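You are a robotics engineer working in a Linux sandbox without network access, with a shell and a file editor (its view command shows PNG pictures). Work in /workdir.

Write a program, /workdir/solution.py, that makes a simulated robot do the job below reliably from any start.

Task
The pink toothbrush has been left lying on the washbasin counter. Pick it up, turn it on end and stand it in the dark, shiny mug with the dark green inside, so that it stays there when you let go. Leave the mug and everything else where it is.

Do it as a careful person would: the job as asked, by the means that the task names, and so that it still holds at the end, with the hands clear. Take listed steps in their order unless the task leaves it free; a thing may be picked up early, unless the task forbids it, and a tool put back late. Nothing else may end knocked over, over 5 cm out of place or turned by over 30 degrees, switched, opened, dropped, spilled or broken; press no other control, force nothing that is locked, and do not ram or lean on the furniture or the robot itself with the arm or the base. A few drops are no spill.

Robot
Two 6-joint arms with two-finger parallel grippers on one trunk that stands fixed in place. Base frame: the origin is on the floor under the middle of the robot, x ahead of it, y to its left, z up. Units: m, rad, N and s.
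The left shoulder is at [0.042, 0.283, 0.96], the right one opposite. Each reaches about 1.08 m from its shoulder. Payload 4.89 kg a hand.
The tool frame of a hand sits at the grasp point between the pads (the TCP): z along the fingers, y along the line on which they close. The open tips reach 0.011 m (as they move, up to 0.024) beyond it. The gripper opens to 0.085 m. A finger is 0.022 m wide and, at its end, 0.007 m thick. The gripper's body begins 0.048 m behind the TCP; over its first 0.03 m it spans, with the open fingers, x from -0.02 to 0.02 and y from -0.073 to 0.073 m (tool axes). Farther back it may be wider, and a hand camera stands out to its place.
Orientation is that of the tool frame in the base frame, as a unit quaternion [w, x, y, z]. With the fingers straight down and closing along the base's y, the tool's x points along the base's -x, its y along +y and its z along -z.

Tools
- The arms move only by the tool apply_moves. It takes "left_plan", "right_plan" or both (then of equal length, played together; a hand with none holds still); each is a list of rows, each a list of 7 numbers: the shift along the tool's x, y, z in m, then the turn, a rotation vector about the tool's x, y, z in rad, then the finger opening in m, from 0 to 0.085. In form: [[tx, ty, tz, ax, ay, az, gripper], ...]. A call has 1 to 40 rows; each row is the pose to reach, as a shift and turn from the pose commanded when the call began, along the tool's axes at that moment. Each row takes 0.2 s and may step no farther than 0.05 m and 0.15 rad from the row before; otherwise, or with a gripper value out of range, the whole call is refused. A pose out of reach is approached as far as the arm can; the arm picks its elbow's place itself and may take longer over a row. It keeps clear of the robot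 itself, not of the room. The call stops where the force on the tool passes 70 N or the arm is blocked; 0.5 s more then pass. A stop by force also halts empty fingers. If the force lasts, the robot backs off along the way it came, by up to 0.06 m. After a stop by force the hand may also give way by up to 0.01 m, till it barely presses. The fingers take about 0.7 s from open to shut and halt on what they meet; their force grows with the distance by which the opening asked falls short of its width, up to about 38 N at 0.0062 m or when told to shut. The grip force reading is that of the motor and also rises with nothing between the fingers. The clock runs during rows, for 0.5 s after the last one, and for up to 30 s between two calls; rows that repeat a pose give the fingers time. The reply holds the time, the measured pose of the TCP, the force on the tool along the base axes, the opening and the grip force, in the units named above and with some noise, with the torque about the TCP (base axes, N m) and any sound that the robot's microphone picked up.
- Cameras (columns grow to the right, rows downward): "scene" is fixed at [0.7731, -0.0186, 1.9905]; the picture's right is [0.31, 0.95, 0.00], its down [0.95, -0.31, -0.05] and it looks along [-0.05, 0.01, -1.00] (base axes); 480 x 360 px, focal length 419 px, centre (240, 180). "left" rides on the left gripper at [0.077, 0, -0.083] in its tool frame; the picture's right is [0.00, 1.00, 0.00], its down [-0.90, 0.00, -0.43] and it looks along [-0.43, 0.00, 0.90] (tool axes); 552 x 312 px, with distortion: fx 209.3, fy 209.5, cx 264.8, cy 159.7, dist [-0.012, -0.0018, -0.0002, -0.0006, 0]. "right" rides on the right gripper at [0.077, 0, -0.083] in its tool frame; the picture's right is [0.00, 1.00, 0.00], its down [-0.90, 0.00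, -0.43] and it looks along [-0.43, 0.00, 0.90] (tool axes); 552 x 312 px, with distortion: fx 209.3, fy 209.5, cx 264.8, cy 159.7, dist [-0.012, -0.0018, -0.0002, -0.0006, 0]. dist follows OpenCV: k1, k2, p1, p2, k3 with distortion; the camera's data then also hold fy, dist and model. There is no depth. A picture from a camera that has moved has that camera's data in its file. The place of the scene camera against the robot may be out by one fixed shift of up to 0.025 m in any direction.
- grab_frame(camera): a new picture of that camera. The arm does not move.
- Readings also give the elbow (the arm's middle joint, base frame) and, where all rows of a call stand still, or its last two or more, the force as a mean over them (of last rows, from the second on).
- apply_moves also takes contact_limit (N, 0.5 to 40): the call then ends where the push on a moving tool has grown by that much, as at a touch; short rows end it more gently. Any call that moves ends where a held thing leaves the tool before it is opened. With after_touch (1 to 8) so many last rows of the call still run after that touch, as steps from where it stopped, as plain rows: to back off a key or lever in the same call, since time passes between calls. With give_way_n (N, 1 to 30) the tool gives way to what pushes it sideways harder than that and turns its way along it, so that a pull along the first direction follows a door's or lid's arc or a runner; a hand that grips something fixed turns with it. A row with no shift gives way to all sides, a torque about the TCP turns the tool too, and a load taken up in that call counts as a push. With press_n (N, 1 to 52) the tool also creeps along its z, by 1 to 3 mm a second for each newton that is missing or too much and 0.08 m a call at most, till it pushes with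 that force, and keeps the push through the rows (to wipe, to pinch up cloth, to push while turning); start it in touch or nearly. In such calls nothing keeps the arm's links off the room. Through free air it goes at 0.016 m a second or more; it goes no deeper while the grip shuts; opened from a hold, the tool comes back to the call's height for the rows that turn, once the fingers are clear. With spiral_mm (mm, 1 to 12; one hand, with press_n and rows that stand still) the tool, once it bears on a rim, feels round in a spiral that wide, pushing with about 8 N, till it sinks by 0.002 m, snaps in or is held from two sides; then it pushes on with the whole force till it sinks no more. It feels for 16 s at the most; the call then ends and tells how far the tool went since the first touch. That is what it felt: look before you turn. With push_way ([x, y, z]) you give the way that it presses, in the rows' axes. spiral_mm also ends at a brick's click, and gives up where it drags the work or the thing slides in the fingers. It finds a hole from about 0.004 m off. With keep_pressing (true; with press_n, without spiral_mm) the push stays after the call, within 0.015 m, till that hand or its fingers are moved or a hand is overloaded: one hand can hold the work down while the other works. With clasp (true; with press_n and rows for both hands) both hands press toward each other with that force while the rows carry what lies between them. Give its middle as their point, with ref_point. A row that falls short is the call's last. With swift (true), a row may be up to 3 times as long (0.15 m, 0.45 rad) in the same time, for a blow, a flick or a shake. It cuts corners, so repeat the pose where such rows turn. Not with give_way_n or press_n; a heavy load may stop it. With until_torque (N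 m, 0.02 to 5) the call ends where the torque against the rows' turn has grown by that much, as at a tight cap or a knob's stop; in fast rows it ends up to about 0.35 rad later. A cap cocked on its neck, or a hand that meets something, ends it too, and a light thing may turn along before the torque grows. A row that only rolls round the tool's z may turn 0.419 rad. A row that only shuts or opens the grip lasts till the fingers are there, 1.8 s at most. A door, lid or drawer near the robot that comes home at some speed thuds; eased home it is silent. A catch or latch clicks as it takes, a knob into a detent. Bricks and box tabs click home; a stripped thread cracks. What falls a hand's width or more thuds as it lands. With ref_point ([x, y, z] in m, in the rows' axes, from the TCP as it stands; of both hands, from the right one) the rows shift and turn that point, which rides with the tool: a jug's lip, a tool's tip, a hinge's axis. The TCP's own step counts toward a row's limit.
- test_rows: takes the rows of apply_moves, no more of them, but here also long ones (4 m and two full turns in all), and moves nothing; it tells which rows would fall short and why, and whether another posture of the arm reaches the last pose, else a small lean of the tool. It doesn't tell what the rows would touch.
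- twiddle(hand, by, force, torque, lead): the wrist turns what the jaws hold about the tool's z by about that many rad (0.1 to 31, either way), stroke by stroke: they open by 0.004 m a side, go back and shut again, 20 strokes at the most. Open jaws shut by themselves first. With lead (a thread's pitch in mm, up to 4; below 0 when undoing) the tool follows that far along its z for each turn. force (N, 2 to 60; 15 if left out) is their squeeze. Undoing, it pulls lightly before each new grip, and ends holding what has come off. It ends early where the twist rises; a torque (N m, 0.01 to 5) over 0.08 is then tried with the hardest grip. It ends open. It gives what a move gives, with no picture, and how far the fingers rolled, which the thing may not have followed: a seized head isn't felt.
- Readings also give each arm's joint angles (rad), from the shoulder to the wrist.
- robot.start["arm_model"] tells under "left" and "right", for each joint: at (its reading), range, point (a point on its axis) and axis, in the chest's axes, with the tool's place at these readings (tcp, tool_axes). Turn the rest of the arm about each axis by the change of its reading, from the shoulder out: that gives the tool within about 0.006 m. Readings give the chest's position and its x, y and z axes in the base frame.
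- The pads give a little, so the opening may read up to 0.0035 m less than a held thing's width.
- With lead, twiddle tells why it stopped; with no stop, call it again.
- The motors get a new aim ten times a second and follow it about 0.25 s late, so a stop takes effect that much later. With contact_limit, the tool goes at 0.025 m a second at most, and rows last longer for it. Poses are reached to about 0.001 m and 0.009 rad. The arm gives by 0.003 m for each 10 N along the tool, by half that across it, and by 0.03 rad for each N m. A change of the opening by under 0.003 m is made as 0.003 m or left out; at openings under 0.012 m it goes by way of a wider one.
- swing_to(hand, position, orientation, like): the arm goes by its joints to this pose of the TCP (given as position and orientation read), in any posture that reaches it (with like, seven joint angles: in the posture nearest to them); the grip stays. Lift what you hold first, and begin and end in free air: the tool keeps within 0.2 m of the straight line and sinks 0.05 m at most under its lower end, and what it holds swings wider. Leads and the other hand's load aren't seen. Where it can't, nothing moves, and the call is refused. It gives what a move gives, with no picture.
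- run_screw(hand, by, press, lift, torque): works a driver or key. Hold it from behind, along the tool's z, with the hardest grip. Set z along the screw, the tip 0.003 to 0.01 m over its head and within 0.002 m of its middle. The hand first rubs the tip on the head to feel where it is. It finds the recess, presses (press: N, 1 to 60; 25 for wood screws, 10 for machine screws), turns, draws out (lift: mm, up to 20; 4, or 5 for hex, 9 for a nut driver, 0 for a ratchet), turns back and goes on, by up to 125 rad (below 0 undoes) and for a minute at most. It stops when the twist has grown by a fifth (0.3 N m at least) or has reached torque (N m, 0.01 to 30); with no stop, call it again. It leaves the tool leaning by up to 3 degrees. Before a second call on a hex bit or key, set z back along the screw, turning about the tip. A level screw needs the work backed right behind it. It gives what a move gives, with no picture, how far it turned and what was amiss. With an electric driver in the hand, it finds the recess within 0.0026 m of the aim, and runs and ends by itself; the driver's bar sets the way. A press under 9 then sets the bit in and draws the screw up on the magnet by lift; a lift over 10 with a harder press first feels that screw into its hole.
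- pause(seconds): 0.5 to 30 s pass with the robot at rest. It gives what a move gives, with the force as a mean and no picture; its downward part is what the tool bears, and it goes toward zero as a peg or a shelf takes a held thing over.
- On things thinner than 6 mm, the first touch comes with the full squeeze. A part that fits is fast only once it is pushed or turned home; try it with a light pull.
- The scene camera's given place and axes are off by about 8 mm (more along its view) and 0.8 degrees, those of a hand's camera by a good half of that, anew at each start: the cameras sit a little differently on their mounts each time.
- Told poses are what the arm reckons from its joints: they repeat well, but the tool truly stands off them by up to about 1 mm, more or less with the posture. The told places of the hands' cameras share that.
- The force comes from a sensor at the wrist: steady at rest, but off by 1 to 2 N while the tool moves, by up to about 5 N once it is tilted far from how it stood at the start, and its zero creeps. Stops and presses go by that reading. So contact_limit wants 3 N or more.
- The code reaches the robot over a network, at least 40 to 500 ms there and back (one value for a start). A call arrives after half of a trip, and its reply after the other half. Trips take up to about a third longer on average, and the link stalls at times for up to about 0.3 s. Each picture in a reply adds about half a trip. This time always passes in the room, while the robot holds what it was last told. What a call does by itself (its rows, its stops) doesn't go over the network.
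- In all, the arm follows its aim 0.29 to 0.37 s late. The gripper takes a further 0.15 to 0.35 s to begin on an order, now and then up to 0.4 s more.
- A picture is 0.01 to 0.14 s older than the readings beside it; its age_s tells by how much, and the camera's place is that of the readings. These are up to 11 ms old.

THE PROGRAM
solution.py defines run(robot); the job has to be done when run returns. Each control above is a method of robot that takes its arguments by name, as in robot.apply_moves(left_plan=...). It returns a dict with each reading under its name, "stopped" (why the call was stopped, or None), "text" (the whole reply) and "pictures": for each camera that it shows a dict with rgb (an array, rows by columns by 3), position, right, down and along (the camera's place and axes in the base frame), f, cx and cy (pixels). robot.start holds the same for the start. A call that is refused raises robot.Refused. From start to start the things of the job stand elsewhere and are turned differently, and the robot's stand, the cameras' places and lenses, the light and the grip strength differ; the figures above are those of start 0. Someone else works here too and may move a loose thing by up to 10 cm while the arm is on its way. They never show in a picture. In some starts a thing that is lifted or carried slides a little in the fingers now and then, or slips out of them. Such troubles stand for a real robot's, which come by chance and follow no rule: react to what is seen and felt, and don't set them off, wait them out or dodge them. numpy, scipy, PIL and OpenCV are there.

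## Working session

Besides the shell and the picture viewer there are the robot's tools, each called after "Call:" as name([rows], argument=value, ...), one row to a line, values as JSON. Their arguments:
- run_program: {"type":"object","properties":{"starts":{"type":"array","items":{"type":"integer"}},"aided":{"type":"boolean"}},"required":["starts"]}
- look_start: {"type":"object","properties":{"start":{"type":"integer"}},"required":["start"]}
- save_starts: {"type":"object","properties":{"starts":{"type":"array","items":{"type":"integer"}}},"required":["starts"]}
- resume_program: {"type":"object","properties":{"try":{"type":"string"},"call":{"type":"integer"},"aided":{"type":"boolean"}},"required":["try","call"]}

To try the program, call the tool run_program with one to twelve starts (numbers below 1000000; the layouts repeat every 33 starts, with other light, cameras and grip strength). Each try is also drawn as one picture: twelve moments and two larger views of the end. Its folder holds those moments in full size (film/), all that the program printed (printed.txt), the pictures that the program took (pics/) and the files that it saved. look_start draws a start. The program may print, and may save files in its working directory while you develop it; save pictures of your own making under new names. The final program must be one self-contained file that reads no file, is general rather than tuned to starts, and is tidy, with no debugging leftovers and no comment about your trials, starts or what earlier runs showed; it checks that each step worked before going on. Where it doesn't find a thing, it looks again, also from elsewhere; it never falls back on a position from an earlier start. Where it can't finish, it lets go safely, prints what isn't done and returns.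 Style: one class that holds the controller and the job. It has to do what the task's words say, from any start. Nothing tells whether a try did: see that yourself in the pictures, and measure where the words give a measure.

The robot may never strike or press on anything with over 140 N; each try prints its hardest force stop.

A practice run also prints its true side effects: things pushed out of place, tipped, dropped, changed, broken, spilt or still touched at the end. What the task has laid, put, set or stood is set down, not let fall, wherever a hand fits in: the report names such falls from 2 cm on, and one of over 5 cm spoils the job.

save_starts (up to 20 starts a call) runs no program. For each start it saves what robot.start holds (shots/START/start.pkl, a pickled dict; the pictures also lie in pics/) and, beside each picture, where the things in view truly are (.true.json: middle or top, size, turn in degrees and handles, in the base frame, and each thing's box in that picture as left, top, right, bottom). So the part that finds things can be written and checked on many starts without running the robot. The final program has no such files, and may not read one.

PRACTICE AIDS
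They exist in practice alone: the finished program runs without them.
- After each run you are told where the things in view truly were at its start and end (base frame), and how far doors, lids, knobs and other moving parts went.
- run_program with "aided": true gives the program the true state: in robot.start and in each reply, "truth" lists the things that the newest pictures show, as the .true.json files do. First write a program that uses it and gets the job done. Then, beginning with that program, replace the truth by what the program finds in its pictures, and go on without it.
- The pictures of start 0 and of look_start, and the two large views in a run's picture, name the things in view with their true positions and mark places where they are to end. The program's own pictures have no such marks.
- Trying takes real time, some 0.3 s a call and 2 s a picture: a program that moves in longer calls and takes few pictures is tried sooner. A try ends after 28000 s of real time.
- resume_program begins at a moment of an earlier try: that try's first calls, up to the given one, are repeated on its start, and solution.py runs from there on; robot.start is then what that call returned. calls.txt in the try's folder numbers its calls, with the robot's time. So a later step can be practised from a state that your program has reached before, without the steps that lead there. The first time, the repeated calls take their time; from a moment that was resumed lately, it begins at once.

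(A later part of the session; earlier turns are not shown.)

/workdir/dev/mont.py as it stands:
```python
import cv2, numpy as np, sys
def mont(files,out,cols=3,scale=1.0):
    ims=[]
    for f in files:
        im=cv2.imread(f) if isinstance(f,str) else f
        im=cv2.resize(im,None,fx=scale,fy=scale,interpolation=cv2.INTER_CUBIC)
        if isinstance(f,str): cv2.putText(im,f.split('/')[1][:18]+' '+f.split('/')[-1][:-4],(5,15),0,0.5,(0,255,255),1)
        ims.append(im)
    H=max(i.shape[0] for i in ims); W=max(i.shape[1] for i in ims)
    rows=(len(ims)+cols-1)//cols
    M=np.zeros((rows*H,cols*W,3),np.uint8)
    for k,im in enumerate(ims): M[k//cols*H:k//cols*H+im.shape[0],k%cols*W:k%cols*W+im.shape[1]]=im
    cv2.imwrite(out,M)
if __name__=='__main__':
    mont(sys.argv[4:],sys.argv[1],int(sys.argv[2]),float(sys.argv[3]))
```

Call:
run_program(starts=[0,1,3,4,5,6,7,8,10,11,12,14])

```text
start 0: the program ran to its end; ended at 92 s after 55 calls; force stops 0; side effects: none; picture: runs/006_start0/film.png
truly, at the start (base frame, m): toothbrush middle [0.555, -0.276, 0.844], turned -90.0 degrees; tooth mug middle [1.07, 0.193, 0.887], turned -51.0 degrees
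truly, at the end (base frame, m): toothbrush middle [1.046, 0.19, 0.916], turned -177.0 degrees; tooth mug middle [1.07, 0.193, 0.887], turned -51.0 degrees; body milk bottle cap middle [1.156, 0.117, 0.98], turned -145.0 degrees; cologne bottle cap middle [1.085, 0.055, 0.94], turned -165.0 degrees; cigarette lighter middle [0.988, 0.18, 0.843], turned 165.0 degrees; body milk bottle middle [1.156, 0.117, 0.911], turned -145.0 degrees; beard wash bottle cap middle [1.159, 0.049, 0.955], turned -155.0 degrees; cologne bottle middle [1.085, 0.055, 0.887], turned -165.0 degrees; hair rinse bottle cap middle [1.218, 0.058, 0.965], turned -155.0 degrees; beard wash bottle middle [1.159, 0.049, 0.898], turned -155.0 degrees; hair rinse bottle middle [1.218, 0.058, 0.903], turned -155.0 degrees; bleach bottle cap middle [0.406, -0.813, 1.113], turned -165.0 degrees; bath cleaner bottle cap middle [0.527, -0.678, 1.058], turned -150.0 degrees; hair tonic bottle cap middle [1.148, -0.09, 0.995], turned -125.0 degrees; clear caddy middle [1.227, -0.018, 0.899], turned -135.0 degrees; tile cleaner trigger middle [0.533, -0.737, 1.059], turned to -0.0 degrees (shut 0.0, open 22.0)
truly, parts that move: basin tap turns from 0 (shut) to 28 (open) degrees: -0 at the start, -0 to -0 on the way, -0 at the end; vanity top drawer slides from 0 (shut) to 160 (open) mm: 0 at the start, 0 to 0 on the way, 0 at the end; third hair clip jaw turns from 0 (shut) to 45 (open) degrees: -0 at the start, -0 to -0 on the way, -0 at the end; second hair clip jaw turns from 0 (shut) to 45 (open) degrees: -0 at the start, -0 to -0 on the way, -0 at the end; tile cleaner trigger turns from 0 (shut) to 22 (open) degrees: -0 at the start, -0 to -0 on the way, -0 at the end

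start 1: the program ran to its end; ended at 102 s after 55 calls; force stops 0; side effects: none; picture: runs/006_start1/film.png
truly, at the start (base frame, m): toothbrush middle [0.554, -0.271, 0.844], turned -32.0 degrees; tooth mug middle [1.079, 0.167, 0.887], turned 135.0 degrees; bath cleaner bottle cap middle [0.527, -0.678, 1.058], turned -150.0 degrees; hair oil vial middle [0.826, -0.491, 0.976], turned 135.0 degrees; hair oil vial middle [0.847, -0.47, 0.976], turned 105.0 degrees; hair oil vial middle [0.894, -0.422, 0.976], turned 75.0 degrees; toothbrush dish middle [0.762, -0.451, 0.859], turned -141.0 degrees; tile cleaner trigger middle [0.533, -0.737, 1.059], turned to -0.0 degrees (shut 0.0, open 22.0); hair oil vial middle [0.916, -0.4, 0.976], turned 45.0 degrees; bath cleaner bottle middle [0.527, -0.678, 0.946], turned -150.0 degrees
truly, at the end (base frame, m): toothbrush middle [1.058, 0.174, 0.917], turned 174.0 degrees; tooth mug middle [1.079, 0.167, 0.887], turned 135.0 degrees; body milk bottle cap middle [1.156, 0.117, 0.98], turned -145.0 degrees; cologne bottle cap middle [1.085, 0.055, 0.94], turned -165.0 degrees; cigarette lighter middle [0.994, 0.182, 0.843], turned 170.0 degrees; beard wash bottle cap middle [1.159, 0.049, 0.955], turned -155.0 degrees; body milk bottle middle [1.156, 0.117, 0.911], turned -145.0 degrees; cologne bottle middle [1.085, 0.055, 0.887], turned -165.0 degrees; hair rinse bottle cap middle [1.218, 0.058, 0.965], turned -155.0 degrees; beard wash bottle middle [1.159, 0.049, 0.898], turned -155.0 degrees; bleach bottle cap middle [0.406, -0.813, 1.113], turned -165.0 degrees; hair rinse bottle middle [1.218, 0.058, 0.903], turned -155.0 degrees; bath cleaner bottle cap middle [0.527, -0.678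, 1.058], turned -150.0 degrees; hair tonic bottle cap middle [1.148, -0.09, 0.995], turned -125.0 degrees; tile cleaner trigger middle [0.533, -0.737, 1.059], turned to -0.0 degrees (shut 0.0, open 22.0); hair tonic bottle middle [1.148, -0.09, 0.918], turned -125.0 degrees
truly, parts that move: tile cleaner trigger turns from 0 (shut) to 22 (open) degrees: -0 at the start, -0 to -0 on the way, -0 at the end; basin tap turns from 0 (shut) to 28 (open) degrees: -0 at the start, -0 to -0 on the way, -0 at the end; vanity top drawer slides from 0 (shut) to 160 (open) mm: 0 at the start, 0 to 0 on the way, 0 at the end; second hair clip jaw turns from 0 (shut) to 45 (open) degrees: -0 at the start, -0 to -0 on the way, -0 at the end; third hair clip jaw turns from 0 (shut) to 45 (open) degrees: -0 at the start, -0 to -0 on the way, -0 at the end

start 3: the program crashed; ended at 74 s after 46 calls; force stops 0; side effects: none; picture: runs/006_start3/film.png
truly, at the start (base frame, m): toothbrush middle [0.662, -0.245, 0.844], turned -89.0 degrees; tooth mug middle [1.079, 0.238, 0.887], turned 135.0 degrees; hair oil vial middle [0.826, -0.42, 0.976], turned 135.0 degrees; hair oil vial middle [0.847, -0.399, 0.976], turned 105.0 degrees; toothbrush dish middle [0.762, -0.38, 0.859], turned -141.0 degrees; hair oil vial middle [0.894, -0.351, 0.976], turned 75.0 degrees; bath cleaner bottle middle [0.527, -0.607, 0.946], turned -150.0 degrees; hair oil vial middle [0.916, -0.33, 0.976], turned 45.0 degrees; hair oil vial middle [0.944, -0.302, 0.976], turned 15.0 degrees
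truly, at the end (base frame, m): toothbrush middle [0.872, -0.046, 0.722], turned -130.0 degrees; tooth mug middle [1.079, 0.238, 0.887], turned 135.0 degrees; basin tap middle [0.983, -0.132, 0.931], turned to -0.0 degrees (shut 0.0, open 28.0); soap bar middle [1.06, -0.11, 0.871], turned -145.0 degrees; hair oil vial middle [1.039, -0.206, 0.976], turned -75.0 degrees; hair oil vial middle [0.998, -0.248, 0.976], turned -45.0 degrees; hair oil vial middle [1.073, -0.173, 0.976], turned -105.0 degrees; hair oil vial middle [0.973, -0.273, 0.976], turned -15.0 degrees; hair oil vial middle [1.101, -0.145, 0.976], turned -135.0 degrees; hair oil vial middle [0.944, -0.302, 0.976], turned 15.0 degrees; cologne bottle middle [1.085, 0.126, 0.887], turned -165.0 degrees; cologne bottle cap middle [1.085, 0.126, 0.94], turned -165.0 degrees; hair tonic bottle middle [1.148, -0.019, 0.918], turned -125.0 degrees; hair oil vial middle [0.916, -0.33, 0.976], turned 45.0 degrees; hair tonic bottle cap middle [1.148, -0.019, 0.995], turned -125.0 degrees; hair oil vial middle [0.894, -0.351, 0.976], turned 75.0 degrees
truly, parts that move: basin tap turns from 0 (shut) to 28 (open) degrees: -0 at the start, -0 to -0 on the way, -0 at the end; vanity top drawer slides from 0 (shut) to 160 (open) mm: 0 at the start, 0 to 0 on the way, 0 at the end; full flush button slides from 0 (shut) to 8 (open) mm: -0 at the start, -0 to -0 on the way, -0 at the end
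Looking again: the brush has slipped out of the fingers.
in the basin

start 4: the program ran to its end; ended at 162 s after 80 calls; force stops 0; side effects: none; picture: runs/006_start4/film.png
truly, at the start (base frame, m): toothbrush middle [0.54, -0.293, 0.844], turned -38.0 degrees; tooth mug middle [1.044, 0.202, 0.887], turned 135.0 degrees; bath cleaner bottle cap middle [0.491, -0.643, 1.058], turned -150.0 degrees; hair oil vial middle [0.791, -0.455, 0.976], turned 135.0 degrees; hair oil vial middle [0.812, -0.434, 0.976], turned 105.0 degrees
truly, at the end (base frame, m): toothbrush middle [1.023, 0.202, 0.916], turned 178.0 degrees; tooth mug middle [1.044, 0.202, 0.887], turned 135.0 degrees; body milk bottle cap middle [1.121, 0.152, 0.98], turned -145.0 degrees; cologne bottle cap middle [1.049, 0.09, 0.94], turned -165.0 degrees; beard wash bottle cap middle [1.124, 0.084, 0.955], turned -155.0 degrees; body milk bottle middle [1.121, 0.152, 0.911], turned -145.0 degrees; cigarette lighter middle [0.959, 0.217, 0.843], turned 170.0 degrees; cologne bottle middle [1.049, 0.09, 0.887], turned -165.0 degrees; hair rinse bottle cap middle [1.182, 0.093, 0.965], turned -155.0 degrees; beard wash bottle middle [1.124, 0.084, 0.898], turned -155.0 degrees; bleach bottle cap middle [0.371, -0.778, 1.113], turned -165.0 degrees; hair rinse bottle middle [1.182, 0.093, 0.903], turned -155.0 degrees; hair tonic bottle cap middle [1.112, -0.054, 0.995], turned -125.0 degrees; tile cleaner trigger middle [0.498, -0.701, 1.059], turned to -0.0 degrees (shut 0.0, open 22.0); clear caddy middle [1.191, 0.018, 0.899], turned -135.0 degrees; hair tonic bottle middle [1.112, -0.054, 0.918], turned -125.0 degrees
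truly, parts that move: basin tap turns from 0 (shut) to 28 (open) degrees: -0 at the start, -0 to -0 on the way, -0 at the end; vanity top drawer slides from 0 (shut) to 160 (open) mm: 0 at the start, 0 to 0 on the way, 0 at the end; full flush button slides from 0 (shut) to 8 (open) mm: -0 at the start, -0 to -0 on the way, -0 at the end; half flush button slides from 0 (shut) to 8 (open) mm: -0 at the start, -0 to -0 on the way, -0 at the end; tile cleaner trigger turns from 0 (shut) to 22 (open) degrees: -0 at the start, -0 to -0 on the way, -0 at the end
Looking again: the fingers did not close on the brush.
Looking again: the brush is not where it was seen.

start 5: the program ran to its end; ended at 64 s after 37 calls; force stops 0; side effects: none; picture: runs/006_start5/film.png
truly, at the start (base frame, m): toothbrush middle [0.591, -0.291, 0.844], turned 148.0 degrees; tooth mug middle [1.079, 0.238, 0.887], turned 135.0 degrees; bath cleaner bottle cap middle [0.527, -0.607, 1.058], turned -150.0 degrees; tile cleaner trigger middle [0.533, -0.666, 1.059], turned to -0.0 degrees (shut 0.0, open 22.0); hair oil vial middle [0.826, -0.42, 0.976], turned 135.0 degrees; bath cleaner bottle middle [0.527, -0.607, 0.946], turned -150.0 degrees
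truly, at the end (base frame, m): toothbrush middle [1.056, 0.243, 0.917], turned -177.0 degrees; tooth mug middle [1.079, 0.238, 0.887], turned 135.0 degrees; body milk bottle cap middle [1.156, 0.187, 0.98], turned -145.0 degrees; cologne bottle cap middle [1.085, 0.126, 0.94], turned -165.0 degrees; beard wash bottle cap middle [1.159, 0.119, 0.955], turned -155.0 degrees; cigarette lighter middle [0.994, 0.253, 0.843], turned 170.0 degrees; bleach bottle cap middle [0.406, -0.742, 1.113], turned -165.0 degrees; body milk bottle middle [1.156, 0.187, 0.911], turned -145.0 degrees; cologne bottle middle [1.085, 0.126, 0.887], turned -165.0 degrees; hair rinse bottle cap middle [1.218, 0.129, 0.965], turned -155.0 degrees; beard wash bottle middle [1.159, 0.119, 0.898], turned -155.0 degrees; bath cleaner bottle cap middle [0.527, -0.607, 1.058], turned -150.0 degrees; hair rinse bottle middle [1.218, 0.129, 0.903], turned -155.0 degrees; hair tonic bottle cap middle [1.148, -0.019, 0.995], turned -125.0 degrees; tile cleaner trigger middle [0.533, -0.666, 1.059], turned to -0.0 degrees (shut 0.0, open 22.0); hair tonic bottle middle [1.148, -0.019, 0.918], turned -125.0 degrees
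truly, parts that move: tile cleaner trigger turns from 0 (shut) to 22 (open) degrees: -0 at the start, -0 to -0 on the way, -0 at the end; basin tap turns from 0 (shut) to 28 (open) degrees: -0 at the start, -0 to -0 on the way, -0 at the end; vanity top drawer slides from 0 (shut) to 160 (open) mm: 0 at the start, 0 to 0 on the way, 0 at the end; full flush button slides from 0 (shut) to 8 (open) mm: -0 at the start, -0 to -0 on the way, -0 at the end

start 6: the program ran to its end; ended at 58 s after 36 calls; force stops 0; side effects: none; picture: runs/006_start6/film.png
truly, at the start (base frame, m): toothbrush middle [0.56, -0.184, 0.844], turned 14.0 degrees; tooth mug middle [1.079, 0.238, 0.887], turned 135.0 degrees; bath cleaner bottle cap middle [0.527, -0.607, 1.058], turned -150.0 degrees; hair oil vial middle [0.826, -0.42, 0.976], turned 135.0 degrees; hair oil vial middle [0.847, -0.399, 0.976], turned 105.0 degrees
truly, at the end (base frame, m): toothbrush middle [1.06, 0.223, 0.916], turned -162.0 degrees; tooth mug middle [1.08, 0.238, 0.887], turned 135.0 degrees; body milk bottle cap middle [1.156, 0.187, 0.98], turned -145.0 degrees; cologne bottle cap middle [1.085, 0.126, 0.94], turned -165.0 degrees; beard wash bottle cap middle [1.159, 0.119, 0.955], turned -155.0 degrees; body milk bottle middle [1.156, 0.187, 0.911], turned -145.0 degrees; cigarette lighter middle [0.994, 0.253, 0.843], turned 170.0 degrees; bleach bottle cap middle [0.406, -0.742, 1.113], turned -165.0 degrees; cologne bottle middle [1.085, 0.126, 0.887], turned -165.0 degrees; hair rinse bottle cap middle [1.218, 0.129, 0.965], turned -155.0 degrees; beard wash bottle middle [1.159, 0.119, 0.898], turned -155.0 degrees; hair rinse bottle middle [1.218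, 0.129, 0.903], turned -155.0 degrees; hair tonic bottle cap middle [1.148, -0.019, 0.995], turned -125.0 degrees; bath cleaner bottle cap middle [0.527, -0.607, 1.058], turned -150.0 degrees; tile cleaner trigger middle [0.533, -0.666, 1.059], turned to -0.0 degrees (shut 0.0, open 22.0); clear caddy middle [1.227, 0.053, 0.899], turned -135.0 degrees
truly, parts that move: tile cleaner trigger turns from 0 (shut) to 22 (open) degrees: -0 at the start, -0 to -0 on the way, -0 at the end; basin tap turns from 0 (shut) to 28 (open) degrees: -0 at the start, -0 to -0 on the way, -0 at the end; vanity top drawer slides from 0 (shut) to 160 (open) mm: 0 at the start, 0 to 0 on the way, 0 at the end

start 7: the program ran to its end; ended at 75 s after 45 calls; force stops 0; side effects: none; picture: runs/006_start7/film.png
truly, at the start (base frame, m): toothbrush middle [0.564, -0.224, 0.844], turned -116.0 degrees; tooth mug middle [1.079, 0.238, 0.887], turned 135.0 degrees
truly, at the end (base frame, m): toothbrush middle [1.055, 0.24, 0.915], turned 169.0 degrees; tooth mug middle [1.079, 0.238, 0.887], turned 135.0 degrees; body milk bottle cap middle [1.156, 0.187, 0.98], turned -145.0 degrees; cologne bottle cap middle [1.085, 0.126, 0.94], turned -165.0 degrees; cigarette lighter middle [0.994, 0.253, 0.843], turned 170.0 degrees; beard wash bottle cap middle [1.159, 0.119, 0.955], turned -155.0 degrees; bleach bottle cap middle [0.406, -0.742, 1.113], turned -165.0 degrees; body milk bottle middle [1.156, 0.187, 0.911], turned -145.0 degrees; cologne bottle middle [1.085, 0.126, 0.887], turned -165.0 degrees; hair rinse bottle cap middle [1.218, 0.129, 0.965], turned -155.0 degrees; beard wash bottle middle [1.159, 0.119, 0.898], turned -155.0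 degrees; bath cleaner bottle cap middle [0.527, -0.607, 1.058], turned -150.0 degrees; hair rinse bottle middle [1.218, 0.129, 0.903], turned -155.0 degrees; hair tonic bottle cap middle [1.148, -0.019, 0.995], turned -125.0 degrees; tile cleaner trigger middle [0.533, -0.666, 1.059], turned to -0.0 degrees (shut 0.0, open 22.0); hair tonic bottle middle [1.148, -0.019, 0.918], turned -125.0 degrees
truly, parts that move: basin tap turns from 0 (shut) to 28 (open) degrees: -0 at the start, -0 to -0 on the way, -0 at the end; vanity top drawer slides from 0 (shut) to 160 (open) mm: 0 at the start, 0 to 0 on the way, 0 at the end; full flush button slides from 0 (shut) to 8 (open) mm: -0 at the start, -0 to -0 on the way, -0 at the end; half flush button slides from 0 (shut) to 8 (open) mm: -0 at the start, -0 to -0 on the way, -0 at the end; tile cleaner trigger turns from 0 (shut) to 22 (open) degrees: -0 at the start, -0 to -0 on the way, -0 at the end
Looking again: the brush is not where it was seen.

start 8: the program ran to its end; ended at 105 s after 68 calls; force stops 0; side effects: none; picture: runs/006_start8/film.png
truly, at the start (base frame, m): toothbrush middle [0.698, -0.392, 0.844], turned 55.0 degrees; tooth mug middle [0.933, 0.141, 0.887], turned -48.0 degrees; bath cleaner bottle cap middle [0.527, -0.678, 1.058], turned -150.0 degrees
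truly, at the end (base frame, m): toothbrush middle [0.912, 0.145, 0.916], turned 172.0 degrees; tooth mug middle [0.933, 0.141, 0.887], turned -48.0 degrees; cologne bottle cap middle [1.085, 0.055, 0.94], turned -165.0 degrees; cigarette lighter middle [0.994, 0.182, 0.843], turned 170.0 degrees; body milk bottle cap middle [1.156, 0.117, 0.98], turned -145.0 degrees; cologne bottle middle [1.085, 0.055, 0.887], turned -165.0 degrees; beard wash bottle cap middle [1.159, 0.049, 0.955], turned -155.0 degrees; bath cleaner bottle cap middle [0.527, -0.678, 1.058], turned -150.0 degrees; body milk bottle middle [1.156, 0.117, 0.911], turned -145.0 degrees; beard wash bottle middle [1.159, 0.049, 0.898], turned -155.0 degrees; tile cleaner trigger middle [0.533, -0.737, 1.059], turned to -0.0 degrees (shut 0.0, open 22.0); hair rinse bottle cap middle [1.218, 0.058, 0.965], turned -155.0 degrees; hair tonic bottle cap middle [1.148, -0.09, 0.995], turned -125.0 degrees; hair rinse bottle middle [1.218, 0.058, 0.903], turned -155.0 degrees; hair tonic bottle middle [1.148, -0.09, 0.918], turned -125.0 degrees; basin tap middle [0.983, -0.203, 0.931], turned to -0.0 degrees (shut 0.0, open 28.0)
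truly, parts that move: tile cleaner trigger turns from 0 (shut) to 22 (open) degrees: -0 at the start, -0 to -0 on the way, -0 at the end; basin tap turns from 0 (shut) to 28 (open) degrees: -0 at the start, -0 to -0 on the way, -0 at the end; vanity top drawer slides from 0 (shut) to 160 (open) mm: 0 at the start, 0 to 0 on the way, 0 at the end; full flush button slides from 0 (shut) to 8 (open) mm: -0 at the start, -0 to -0 on the way, -0 at the end
Looking again: the brush is not where it was seen.

start 10: the program ran to its end; ended at 129 s after 69 calls; force stops 0; side effects: none; picture: runs/006_start10/film.png
truly, at the start (base frame, m): toothbrush middle [0.606, -0.284, 0.844], turned -69.0 degrees; tooth mug middle [1.079, 0.238, 0.887], turned 135.0 degrees; bath cleaner bottle cap middle [0.527, -0.607, 1.058], turned -150.0 degrees; hair oil vial middle [0.826, -0.42, 0.976], turned 135.0 degrees; hair oil vial middle [0.847, -0.399, 0.976], turned 105.0 degrees; toothbrush dish middle [0.762, -0.38, 0.859], turned -141.0 degrees; hair oil vial middle [0.894, -0.351, 0.976], turned 75.0 degrees
truly, at the end (base frame, m): toothbrush middle [1.058, 0.237, 0.916], turned 175.0 degrees; tooth mug middle [1.079, 0.238, 0.887], turned 135.0 degrees; body milk bottle cap middle [1.156, 0.187, 0.98], turned -145.0 degrees; cologne bottle cap middle [1.085, 0.126, 0.94], turned -165.0 degrees; beard wash bottle cap middle [1.159, 0.119, 0.955], turned -155.0 degrees; cigarette lighter middle [0.994, 0.253, 0.843], turned 170.0 degrees; bleach bottle cap middle [0.406, -0.742, 1.113], turned -165.0 degrees; body milk bottle middle [1.156, 0.187, 0.911], turned -145.0 degrees; cologne bottle middle [1.085, 0.126, 0.887], turned -165.0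 degrees; hair rinse bottle cap middle [1.218, 0.129, 0.965], turned -155.0 degrees; beard wash bottle middle [1.159, 0.119, 0.898], turned -155.0 degrees; hair rinse bottle middle [1.218, 0.129, 0.903], turned -155.0 degrees; hair tonic bottle cap middle [1.148, -0.019, 0.995], turned -125.0 degrees; bath cleaner bottle cap middle [0.527, -0.607, 1.058], turned -150.0 degrees; tile cleaner trigger middle [0.533, -0.666, 1.059], turned to -0.0 degrees (shut 0.0, open 22.0); hair tonic bottle middle [1.148, -0.019, 0.918], turned -125.0 degrees
truly, parts that move: tile cleaner trigger turns from 0 (shut) to 22 (open) degrees: -0 at the start, -0 to -0 on the way, -0 at the end; basin tap turns from 0 (shut) to 28 (open) degrees: -0 at the start, -0 to -0 on the way, -0 at the end; vanity top drawer slides from 0 (shut) to 160 (open) mm: 0 at the start, 0 to 0 on the way, 0 at the end; full flush button slides from 0 (shut) to 8 (open) mm: -0 at the start, -0 to -0 on the way, -0 at the end; second hair clip jaw turns from 0 (shut) to 45 (open) degrees: -0 at the start, -0 to -0 on the way, -0 at the end
Looking again: the brush has slipped out of the fingers.

start 11: the program ran to its end; ended at 67 s after 46 calls; force stops 0; side effects: none; picture: runs/006_start11/film.png
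truly, at the start (base frame, m): toothbrush middle [0.274, -0.494, 0.844], turned 65.0 degrees; tooth mug middle [0.981, -0.545, 0.887], turned 90.0 degrees; bath cleaner bottle cap middle [-0.007, -0.752, 1.058], turned 165.0 degrees; bath cleaner bottle middle [-0.007, -0.752, 0.946], turned 165.0 degrees; hair oil vial middle [0.337, -0.831, 0.976], turned 90.0 degrees; hair oil vial middle [0.367, -0.831, 0.976], turned 60.0 degrees; tile cleaner spray middle [-0.072, -0.798, 0.97], turned -180.0 degrees; hair oil vial middle [0.434, -0.831, 0.976], turned 30.0 degrees; toothbrush dish middle [0.32, -0.758, 0.859], turned 174.0 degrees
truly, at the end (base frame, m): toothbrush middle [0.961, -0.542, 0.916], turned 161.0 degrees; tooth mug middle [0.981, -0.545, 0.887], turned 90.0 degrees; body milk bottle cap middle [1.0, -0.635, 0.98], turned 170.0 degrees; cologne bottle cap middle [0.906, -0.628, 0.94], turned 150.0 degrees; beard wash bottle cap middle [0.954, -0.685, 0.955], turned 160.0 degrees; body milk bottle middle [1.0, -0.635, 0.911], turned 170.0 degrees; hair rinse bottle cap middle [1.002, -0.72, 0.965], turned 160.0 degrees; cologne bottle middle [0.906, -0.628, 0.887], turned 150.0 degrees; beard wash bottle middle [0.954, -0.685, 0.898], turned 160.0 degrees; cigarette lighter middle [0.932, -0.474, 0.843], turned 125.0 degrees; hair rinse bottle middle [1.002, -0.72, 0.903], turned 160.0 degrees; hair tonic bottle cap middle [0.848, -0.775, 0.995], turned -170.0 degrees; clear caddy middle [0.955, -0.78, 0.899], turned -180.0 degrees; hair tonic bottle middle [0.848, -0.775, 0.918], turned -170.0 degrees; hair oil vial middle [0.726, -0.831, 0.976], turned -180.0 degrees; soap bar middle [0.722, -0.777, 0.871], turned 170.0 degrees
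truly, parts that move: basin tap turns from 0 (shut) to 28 (open) degrees: -0 at the start, -0 to -0 on the way, -0 at the end; vanity top drawer slides from 0 (shut) to 160 (open) mm: 0 at the start, 0 to 0 on the way, 0 at the end; third hair clip jaw turns from 0 (shut) to 45 (open) degrees: -0 at the start, -0 to -0 on the way, -0 at the end
Looking again: the brush is not where it was seen.

start 12: the program ran to its end; ended at 88 s after 57 calls; force stops 0; side effects: none; picture: runs/006_start12/film.png
truly, at the start (base frame, m): toothbrush middle [0.571, -0.122, 0.844], turned -56.0 degrees; tooth mug middle [1.044, 0.273, 0.887], turned 135.0 degrees
truly, at the end (base frame, m): toothbrush middle [1.02, 0.274, 0.915], turned -177.0 degrees; tooth mug middle [1.044, 0.273, 0.887], turned 135.0 degrees; body milk bottle cap middle [1.121, 0.223, 0.98], turned -145.0 degrees; cologne bottle cap middle [1.049, 0.161, 0.94], turned -165.0 degrees; beard wash bottle cap middle [1.124, 0.155, 0.955], turned -155.0 degrees; bleach bottle cap middle [0.371, -0.707, 1.113], turned -165.0 degrees; body milk bottle middle [1.121, 0.223, 0.911], turned -145.0 degrees; cigarette lighter middle [0.959, 0.288, 0.843], turned 170.0 degrees; cologne bottle middle [1.049, 0.161, 0.887], turned -165.0 degrees; hair rinse bottle cap middle [1.182, 0.164, 0.965], turned -155.0 degrees; beard wash bottle middle [1.124, 0.155, 0.898], turned -155.0 degrees; hair rinse bottle middle [1.182, 0.164, 0.903], turned -155.0 degrees; bath cleaner bottle cap middle [0.491, -0.572, 1.058], turned -150.0 degrees; hair tonic bottle cap middle [1.112, 0.016, 0.995], turned -125.0 degrees; tile cleaner trigger middle [0.498, -0.631, 1.059], turned to -0.0 degrees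 (shut 0.0, open 22.0); clear caddy middle [1.191, 0.088, 0.899], turned -135.0 degrees
truly, parts that move: basin tap turns from 0 (shut) to 28 (open) degrees: -0 at the start, -0 to -0 on the way, -0 at the end; vanity top drawer slides from 0 (shut) to 160 (open) mm: 0 at the start, 0 to 0 on the way, 0 at the end; third hair clip jaw turns from 0 (shut) to 45 (open) degrees: -0 at the start, -0 to -0 on the way, -0 at the end; second hair clip jaw turns from 0 (shut) to 45 (open) degrees: -0 at the start, -0 to -0 on the way, -0 at the end; tile cleaner trigger turns from 0 (shut) to 22 (open) degrees: -0 at the start, -0 to -0 on the way, -0 at the end

start 14: the program ran to its end; ended at 68 s after 38 calls; force stops 0; side effects: none; picture: runs/006_start14/film.png
truly, at the start (base frame, m): toothbrush middle [0.564, -0.202, 0.844], turned 26.0 degrees; tooth mug middle [1.079, 0.238, 0.887], turned 135.0 degrees
truly, at the end (base frame, m): toothbrush middle [1.056, 0.24, 0.915], turned 179.0 degrees; tooth mug middle [1.08, 0.238, 0.887], turned 135.0 degrees; body milk bottle cap middle [1.156, 0.187, 0.98], turned -145.0 degrees; cologne bottle cap middle [1.085, 0.126, 0.94], turned -165.0 degrees; beard wash bottle cap middle [1.159, 0.119, 0.955], turned -155.0 degrees; body milk bottle middle [1.156, 0.187, 0.911], turned -145.0 degrees; cigarette lighter middle [0.994, 0.253, 0.843], turned 170.0 degrees; cologne bottle middle [1.085, 0.126, 0.887], turned -165.0 degrees; hair rinse bottle cap middle [1.218, 0.129, 0.965], turned -155.0 degrees; beard wash bottle middle [1.159, 0.119, 0.898], turned -155.0 degrees; bleach bottle cap middle [0.406, -0.742, 1.113], turned -165.0 degrees; hair rinse bottle middle [1.218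, 0.129, 0.903], turned -155.0 degrees; hair tonic bottle cap middle [1.148, -0.019, 0.995], turned -125.0 degrees; bath cleaner bottle cap middle [0.527, -0.607, 1.058], turned -150.0 degrees; clear caddy middle [1.227, 0.053, 0.899], turned -135.0 degrees; hair tonic bottle middle [1.148, -0.019, 0.918], turned -125.0 degrees
truly, parts that move: basin tap turns from 0 (shut) to 28 (open) degrees: -0 at the start, -0 to -0 on the way, -0 at the end; vanity top drawer slides from 0 (shut) to 160 (open) mm: 0 at the start, 0 to 0 on the way, 0 at the end
```

```bash
cd /workdir && ls runs/006_start3; for s in 3 10 4; do echo "== $s"; grep -v "^send.*None" runs/006_start$s/log.txt | sed 's/np.float64//g; s/array//g; s/the force on the tool changed.*got//' | cut -c1-230 | tail -n +4 | grep -v "^mug 0"; done
```

```text
calls.txt
film
film.png
log.txt
pics
printed.txt
solution.py
== 3
brush 1.1643 0.2118 Brush(foot=([ 0.6644, -0.149 ,  0.8464]), axis=([ 0.0146, -0.9999,  0.    ]))
grip left Grip(station=0.08, pitch=(0.0), roll=(0.0), skew=0.0, camera_side=1)
close 1.1712 0.3737 Brush(foot=([ 0.6592, -0.1543,  0.8382]), axis=([ 0.0234, -0.9997,  0.    ]))
send left 8 {'contact_limit': 4} stopped in row 7 (left hand):  [ 0.6613 -0.2341  0.8604] err [0.0002 0.0002 0.0064] gap 0.0339 F [0.0, 0.6, 0.0] 18.2
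touch at -0.0016
rows [ 53. 281.] [ 51.3875 280.6121] [1.6125 0.3879]
rows [ 53. 279.] [ 50.946  280.1622] [1.6125 0.3879]
rows [ 53. 279.] [ 54.027  280.7511] [1.6125 0.3879]
rows [ 53. 277.] [ 55.0362 281.5205] [1.6125 0.3879]
send left 15 {'contact_limit': 4} stopped in row 10 (left hand):  [ 0.5975 -0.214   0.8623] err [0.     0.0003 0.0123] gap 0.0131 F [-0.5, -0.3, 0.2] 30.8
brush 1.175 0.2298 Brush(foot=([ 0.6785, -0.2187,  0.8392]), axis=([-0.9961,  0.0884,  0.    ]))
grip left Grip(station=0.128, pitch=(0.6108652381980153), roll=0.0, skew=(0.0), camera_side=1)
close 1.1342 0.1935 Brush(foot=([ 0.6841, -0.219 ,  0.8367]), axis=([-0.9968,  0.0796,  0.    ]))
send left 8 {'contact_limit': 4} stopped in row 7 (left hand):  [ 0.5512 -0.2084  0.8624] err [-0.0005  0.      0.0064] gap 0.0346 F [1.0, 2.5, 1.9] 43.7
touch at -0.0016
rows [ 37. 257.] [ 32.231  257.3052] [ 4.769  -0.3052]
rows [ 42. 256.] [ 32.1427 257.1369] [ 4.769  -0.3052]
REFIT Brush(foot=([0.0933, 0.    , 0.0997]), axis=([-0.7895,  0.    , -0.6137]))
send left 16 {} stopped in row 15 (left hand): the held thing left the tool; the commanded pose is now the measured one [ 0.6604 -0.1433  0.9486] err [-0.0085 -0.0058 -0.0039] gap 0.0 F [1.0, 3.3, 0.6] 51.7
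SETBACK the brush has slipped out of the fingers
brush 0.6476 0.0061 Brush(foot=([ 0.839 , -0.1187,  0.6868]), axis=([0.6571, 0.7538, 0.    ]))
== 10
brush 1.0955 0.1312 Brush(foot=([ 0.5735, -0.1961,  0.8551]), axis=([ 0.3491, -0.9371,  0.    ]))
grip left Grip(station=0.08, pitch=(0.0), roll=(0.0), skew=0.0, camera_side=1)
close 1.1347 0.2529 Brush(foot=([ 0.567 , -0.2006,  0.844 ]), axis=([ 0.3392, -0.9407,  0.    ]))
send left 8 {'contact_limit': 4} stopped in row 7 (left hand):  [ 0.5941 -0.2764  0.8602] err [ 0.     -0.0005  0.0062] gap 0.0335 F [0.3, -0.3, 1.3] 23.5
touch at -0.0018
rows [ 53. 291.] [ 51.7427 280.3494] [ 1.2573 10.6506]
rows [ 54. 285.] [ 52.2256 281.1533] [ 1.2573 10.6506]
rows [ 51. 282.] [ 54.1108 280.661 ] [ 1.2573 10.6506]
REFIT Brush(foot=([0.081 , 0.    , 0.0126]), axis=([-0.9959,  0.    ,  0.0906]))
rows [ 50. 282.] [ 50.2002 271.0891] [ 1.2573 10.6506]
send left 15 {'contact_limit': 4} stopped in row 8 (left hand):  [ 0.5891 -0.2221  0.8682] err [ 0.0007 -0.0002  0.0183] gap 0.0132 F [-0.1, 0.1, 0.0] 40.6
brush 1.1916 0.3701 Brush(foot=([ 0.6692, -0.2212,  0.8452]), axis=([-0.9954,  0.0959,  0.    ]))
grip left Grip(station=0.128, pitch=(0.6108652381980153), roll=0.0, skew=(0.0), camera_side=1)
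close 1.1158 0.195 Brush(foot=([ 0.6712, -0.2204,  0.8414]), axis=([-0.9959,  0.0905,  0.    ]))
send left 8 {'contact_limit': 4} stopped in row 7 (left hand):  [ 0.5391 -0.2085  0.862 ] err [ 0.0002 -0.0002  0.006 ] gap 0.034 F [-0.4, 0.2, 0.9] 58.0
touch at -0.002
rows [ 34. 255.] [ 31.8513 256.9176] [ 2.1487 -1.9176]
send left 3 {} stopped in row 3 (left hand): the held thing left the tool; the commanded pose is now the measured one [ 0.5393 -0.208   0.8942] err [0.0004 0.0003 0.0002] gap 0.0 F [-0.3, 0.0, -0.3] 64.1
SETBACK the brush has slipped out of the fingers
brush 1.1623 0.2354 Brush(foot=([ 0.6668, -0.2142,  0.842 ]), axis=([-0.9935,  0.1142,  0.    ]))
grip left Grip(station=0.128, pitch=(0.6108652381980153), roll=0.0, skew=(0.0), camera_side=1)
close 1.133 0.2015 Brush(foot=([ 0.6673, -0.2138,  0.8415]), axis=([-0.9937,  0.1124,  0.    ]))
send left 8 {'contact_limit': 4} stopped in row 7 (left hand):  [ 0.5356 -0.1991  0.8623] err [ 0.0003 -0.0002  0.0063] gap 0.034 F [0.0, -0.5, 0.8] 81.5
touch at -0.0017
rows [ 34. 255.] [ 31.9878 257.1818] [ 2.0122 -2.1818]
rows [ 35. 255.] [ 32.1591 256.9599] [ 2.0122 -2.1818]
rows [ 34. 273.] [ 30.34   256.8198] [ 2.0122 -2.1818]
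rows [ 31. 253.] [ 30.8271 257.3299] [ 2.0122 -2.1818]
mug look 0.1541 [1.3444 0.0409 0.937 ]
mug look 0.7686 [1.0843 0.2294 0.937 ]
send left 14 {'contact_limit': 3} stopped in row 14 (left hand):  [1.0303 0.2322 0.962 ] err [-0.0003  0.0002  0.0025] gap 0.01 F [0.4, -0.2, 0.5] 115.4
foot at [1.0908 0.2293 0.0048]
== 4
brush 1.1551 0.1846 Brush(foot=([ 0.471 , -0.2363,  0.8408]), axis=([ 0.7744, -0.6327,  0.    ]))
grip left Grip(station=0.08, pitch=(0.0), roll=(0.0), skew=0.0, camera_side=1)
close 1.181 0.3101 Brush(foot=([ 0.4699, -0.2394,  0.8507]), axis=([ 0.784 , -0.6207,  0.    ]))
send left 8 {'contact_limit': 4} stopped in row 7 (left hand):  [ 0.5328 -0.2889  0.8598] err [0.0002 0.0002 0.0058] gap 0.0336 F [-0.2, 0.1, 0.8] 23.0
touch at -0.0022
SETBACK the fingers did not close on the brush
brush 0.628 0.0227 Brush(foot=([ 0.6602, -0.2874,  0.8287]), axis=([-0.761 ,  0.6488,  0.    ]))
grip right Grip(station=0.08, pitch=(0.0), roll=(0.0), skew=0.0, camera_side=1)
close 0.9923 0.0266 Brush(foot=([ 0.5645, -0.2113,  0.8414]), axis=([ 0.7561, -0.6545,  0.    ]))
SETBACK the brush is not where it was seen
brush 0.9939 0.0254 Brush(foot=([ 0.564 , -0.2117,  0.8415]), axis=([ 0.7588, -0.6514,  0.    ]))
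grip left Grip(station=0.08, pitch=(0.0), roll=(0.0), skew=0.0, camera_side=1)
close 1.1797 0.2122 Brush(foot=([ 0.5653, -0.2157,  0.8526]), axis=([ 0.7516, -0.6596,  0.    ]))
send left 8 {'contact_limit': 4} stopped in row 7 (left hand):  [ 0.6251 -0.2682  0.8599] err [-0.0003  0.0002  0.0059] gap 0.0339 F [0.0, 0.2, 1.4] 83.9
touch at -0.0021
rows [ 46. 293.] [ 49.727  279.3535] [-3.727  13.6465]
rows [ 47. 284.] [ 49.9248 279.4604] [-3.727  13.6465]
rows [ 41. 290.] [ 51.7881 280.6654] [-3.727  13.6465]
REFIT Brush(foot=([0.0828, 0.    , 0.019 ]), axis=([-0.9999,  0.    ,  0.0124]))
rows [ 41. 291.] [ 45.392  277.4643] [-3.727  13.6465]
send left 15 {'contact_limit': 4} stopped in row 10 (left hand):  [ 0.5643 -0.2347  0.8621] err [ 0.0001 -0.0005  0.0121] gap 0.0133 F [0.1, 0.0, 0.4] 101.0
brush 1.1381 0.2733 Brush(foot=([ 0.5174, -0.3045,  0.8466]), axis=([0.5847, 0.8113, 0.    ]))
grip left Grip(station=0.128, pitch=(0.6108652381980153), roll=0.0, skew=(0.0), camera_side=1)
close 1.0428 0.1023 Brush(foot=([ 0.5158, -0.3052,  0.8414]), axis=([0.5936, 0.8048, 0.    ]))
send left 8 {'contact_limit': 4} stopped in row 6 (left hand):  [ 0.5946 -0.199   0.8618] err [-0.0001 -0.0006  0.0058] gap 0.0336 F [-0.3, 1.5, -0.6] 117.6
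touch at -0.0022
rows [ 30. 255.] [ 30.4666 255.3519] [-0.4666 -0.3519]
rows [ 29. 254.] [ 30.6681 254.9884] [-0.4666 -0.3519]
rows [ 28. 267.] [ 30.1136 256.1293] [-0.4666 -0.3519]
rows [ 20. 242.] [ 29.1606 255.6522] [-0.4666 -0.3519]
REFIT Brush(foot=([0.1024, 0.    , 0.0985]), axis=([-0.8192,  0.    , -0.5736]))
mug look 0.1394 [1.3161 0.0141 0.937 ]
mug look 0.7893 [1.0552 0.2017 0.937 ]
send left 14 {'contact_limit': 3} stopped in row 12 (left hand):  [0.9999 0.2065 0.9717] err [ 0.0006 -0.0001  0.0049] gap 0.0088 F [1.3, -0.3, 0.0] 148.9
foot at [1.0619 0.2014 0.007 ]
```

```bash
cd /workdir && for s in 0 1 5 6 7 8 11 12 14; do echo "== $s"; grep  "^rows\|REFIT\|mug look\|foot at" runs/006_start$s/log.txt | sed 's/np.float64//g; s/array//g; s/\[[^]]*\] \[[^]]*\]$//; s/ 0.937 *\]/]/' | tr '\n' ' '; echo; done; grep -B3 -A3 "left\b.*hand)" runs/006_start3/log.txt | tail -9 | cut -c1-300
```

```text
== 0
rows [ 54. 280.]  rows [ 54. 281.]  rows [ 54. 280.]  rows [ 55. 280.]  rows [ 52. 256.]  REFIT Brush(foot=([0.0928, 0.    , 0.0993]), axis=([-0.7895,  0.    , -0.6137])) rows [ 37. 257.]  REFIT Brush(foot=([0.1002, 0.    , 0.0854]), axis=([-0.8616,  0.    , -0.5077])) rows [ 32. 264.]  rows [ 27. 245.]  REFIT Brush(foot=([0.1058, 0.    , 0.0887]), axis=([-0.8616,  0.    , -0.5077])) mug look 0.0854 [ 1.3723 -0.0366 ] mug look 0.7177 [1.0811 0.1941] foot at [1.088  0.1926 0.0023] 
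== 1
rows [ 68. 289.]  rows [ 68. 293.]  rows [ 62. 293.]  rows [ 68. 291.]  rows [ 35. 252.]  rows [ 36. 253.]  rows [ 36. 256.]  rows [ 35. 257.]  mug look 0.1436 [1.33   0.0305] mug look 0.7202 [1.0869 0.1653] foot at [1.0932 0.1648 0.0026] 
== 5
rows [ 24. 255.]  rows [ 24. 252.]  rows [ 26. 259.]  rows [ 25. 261.]  mug look 0.1536 [1.0798 0.2324] mug look 0.7911 [1.0813 0.2375] foot at [1.0877 0.2375 0.007 ] 
== 6
rows [ 20. 249.]  rows [ 19. 249.]  rows [ 18. 250.]  rows [ 17. 250.]  mug look 0.0887 [1.3668 0.0422] mug look 0.4423 [1.114  0.2335] foot at [1.1203 0.2328 0.0061] 
== 7
rows [  6. 251.]  rows [  5. 254.]  rows [  6. 278.]  rows [  5. 277.]  mug look 0.1477 [1.3596 0.0436] mug look 0.3663 [1.0733 0.2327] foot at [1.0789 0.2329 0.0032] 
== 8
rows [ 54. 297.]  rows [ 54. 297.]  rows [ 53. 296.]  rows [ 53. 296.]  rows [ 31. 259.]  rows [ 33. 259.]  rows [ 33. 276.]  rows [ 33. 262.]  mug look 0.4001 [0.934  0.1409] mug look 0.7109 [0.9423 0.1408] foot at [0.9481 0.14   0.0053] 
== 11
rows [ 28. 254.]  rows [ 26. 253.]  rows [ 29. 253.]  rows [ 27. 252.]  mug look 0.1542 [ 1.0651 -0.8622 ] mug look 0.7176 [ 0.9974 -0.5577 ] foot at [ 1.0036 -0.5603  0.0033] 
== 12
rows [ 57. 306.]  rows [ 58. 306.]  rows [ 59. 307.]  rows [ 57. 307.]  rows [ 19. 263.]  rows [ 20. 262.]  rows [ 21. 282.]  rows [ 18. 281.]  mug look 0.092 [1.2509 0.1158] mug look 0.4163 [1.0309 0.272 ] foot at [1.0365 0.2716 0.0026] 
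== 14
rows [ 38. 252.]  rows [ 42. 254.]  rows [ 35. 262.]  rows [ 30. 255.]  REFIT Brush(foot=([0.0989, 0.    , 0.085 ]), axis=([-0.8602,  0.    , -0.51  ])) mug look 0.154 [1.3521 0.0566] mug look 0.6172 [1.0941 0.2406] foot at [1.0999 0.2398 0.0105] 
send left 3 {} None [ 0.5514 -0.2083  0.8646] err [ 0.      0.     -0.0001] gap 0.0112 F [0.6, 2.2, 0.4] 46.6
--
send left 3 {} None [ 0.5521 -0.2087  0.894 ] err [ 0.0004 -0.0003 -0.0004] gap 0.0112 F [0.3, 2.9, -0.1] 47.9
rows [ 42. 256.] [ 32.1427 257.1369] [ 4.769  -0.3052]
REFIT Brush(foot=array([0.0933, 0.    , 0.0997]), axis=array([-0.7895,  0.    , -0.6137]))
send left 16 {} stopped in row 15 (left hand): the held thing left the tool; the commanded pose is now the measured one [ 0.6604 -0.1433  0.9486] err [-0.0085 -0.0058 -0.0039] gap 0.0 F [1.0, 3.3, 0.6] 51.7
SETBACK the brush has slipped out of the fingers
send left 3 {} None [ 0.6602 -0.1434  0.9483] err [0. 0. 0.] gap 0.0339 F [1.4, 2.9, 0.6] 54.6
send left 2 {} None [ 0.6602 -0.1434  0.9483] err [0. 0. 0.] gap 0.0339 F [1.3, 2.9, 0.7] 55.6
```

```bash
cd /workdir && tail -14 runs/006_start3/calls.txt | cut -c1-220; ls runs/006_start3/pics | grep png | tail -12 | tr '\n' ' '; ls runs/006_start0/pics | grep left.png | tr '\n' ' '; grep -h "^send.*gap 0.0[01]" runs/006_start{0,4,14}/log.txt | sed 's/.*gap/gap/' | awk '{printf "%s@%s ",$2,$NF}'; python3 - <<'E'
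import pickle,numpy as np
from scipy.spatial.transform import Rotation as R
for i in (0,1,2,3,20,35):
    s=pickle.load(open(f'/workdir/shots/{i}/start.pkl','rb'))
    for h in ('left',):
        p=s['pictures'][h]; w,x,y,z=s[h+'_orientation']; M=R.from_quat([x,y,z,w]).as_matrix()
        print(i,h,np.round(M.T@(np.array(p['position'])-s[h+'_position']),4),np.round(M.T@p['along'],3),np.round(M.T@p['right'],3),p['f'],p['cx'],p['cy'],p['rgb'].shape)
E
```

```text
33 46.6 s grab_frame
34 47.9 s apply_moves
35 48.0 s grab_frame
36 51.7 s apply_moves
37 52.7 s pause
38 54.6 s apply_moves
39 55.6 s apply_moves
40 55.6 s grab_frame
41 55.8 s grab_frame
42 61.2 s apply_moves
43 65.2 s apply_moves
44 69.4 s apply_moves
45 73.4 s apply_moves
46 73.5 s grab_frame
017_left.png 019_left.png 022_left.png 024_left.png 029_scene.png 030_left.png 032_left.png 040_left.png 042_left.png 048_scene.png 049_left.png 056_right.png 000_left.png 005_left.png 007_left.png 010_left.png 018_left.png 020_left.png 023_left.png 025_left.png 031_left.png 033_left.png 041_left.png 043_left.png 047_left.png 050_left.png 051_left.png 055_left.png 059_left.png 062_left.png 065_left.png 067_left.png 0.0132@24.5 0.0132@26.5 0.0132@31.3 0.0132@33.0 0.0132@36.2 0.0107@54.3 0.0107@56.3 0.0105@61.3 0.01@65.1 0.0095@69.2 0.0095@71.2 0.0095@74.2 0.0095@77.8 0.0095@81.3 0.0133@87.5 0.0133@90.0 0.0133@95.2 0.0133@97.3 0.0133@101.0 0.0101@121.2 0.0101@123.5 0.0101@127.7 0.0095@130.9 0.0088@135.7 0.0088@138.4 0.0088@141.4 0.0088@145.5 0.0088@148.9 0.0111@25.4 0.0111@27.6 0.0107@31.7 0.0105@35.0 0.0101@39.6 0.0101@42.1 0.0101@45.4 0.0097@49.2 0.0097@52.1 0 left [ 0.0765  0.0004 -0.0837] [-0.431  0.001  0.902] [-0.001  1.    -0.002] 209.3 264.8 159.7 (312, 552, 3)
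1 left [ 0.0764  0.0008 -0.0833] [-0.43   0.     0.903] [ 0.  1. -0.] 209.3 264.8 159.7 (312, 552, 3)
2 left [ 0.0764  0.0007 -0.0832] [-0.429 -0.     0.903] [-0.002  1.    -0.   ] 209.3 264.8 159.7 (312, 552, 3)
3 left [ 0.0761 -0.0004 -0.0833] [-0.431  0.001  0.902] [-0.002  1.    -0.002] 209.3 264.8 159.7 (312, 552, 3)
20 left [ 0.077  -0.0006 -0.0833] [-0.429  0.001  0.903] [-0.001  1.    -0.001] 209.3 264.8 159.7 (312, 552, 3)
35 left [ 0.0775  0.0007 -0.0834] [-0.431  0.001  0.902] [ 0.002  1.    -0.   ] 209.3 264.8 159.7 (312, 552, 3)
```

```bash
cd /workdir && python3 - <<'E'
import sys; sys.path.insert(0,'dev')
from mont import mont
import cv2
fs=['runs/006_start0/pics/0%d_left.png'%k for k in (41,43,47,50,55)]+['runs/006_start3/pics/0%d_left.png'%k for k in (40,42)]
import glob
f4=sorted(glob.glob('runs/006_start4/pics/*_left.png')); print([f[-12:-9] for f in f4])
fs+=f4[-11:-6]
ims=[cv2.imread(f)[:,205:330] for f in fs]
mont(ims,'/tmp/m.png',12,1.2)
mont(['runs/006_start3/pics/048_scene.png','runs/006_start3/pics/049_left.png','runs/006_start3/pics/056_right.png'],'/tmp/m2.png',3,1.1)
a,b=cv2.imread('/tmp/m.png'),cv2.imread('/tmp/m2.png'); W=max(a.shape[1],b.shape[1])
import numpy as np
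cv2.imwrite('/tmp/m.png',np.vstack([np.pad(x,((0,0),(0,W-x.shape[1]),(0,0))) for x in (a,b)]))
E
```

```text
['000', '005', '007', '010', '023', '043', '051', '053', '056', '059', '065', '067', '075', '077', '081', '084', '085', '088', '092', '096', '098', '100']
```

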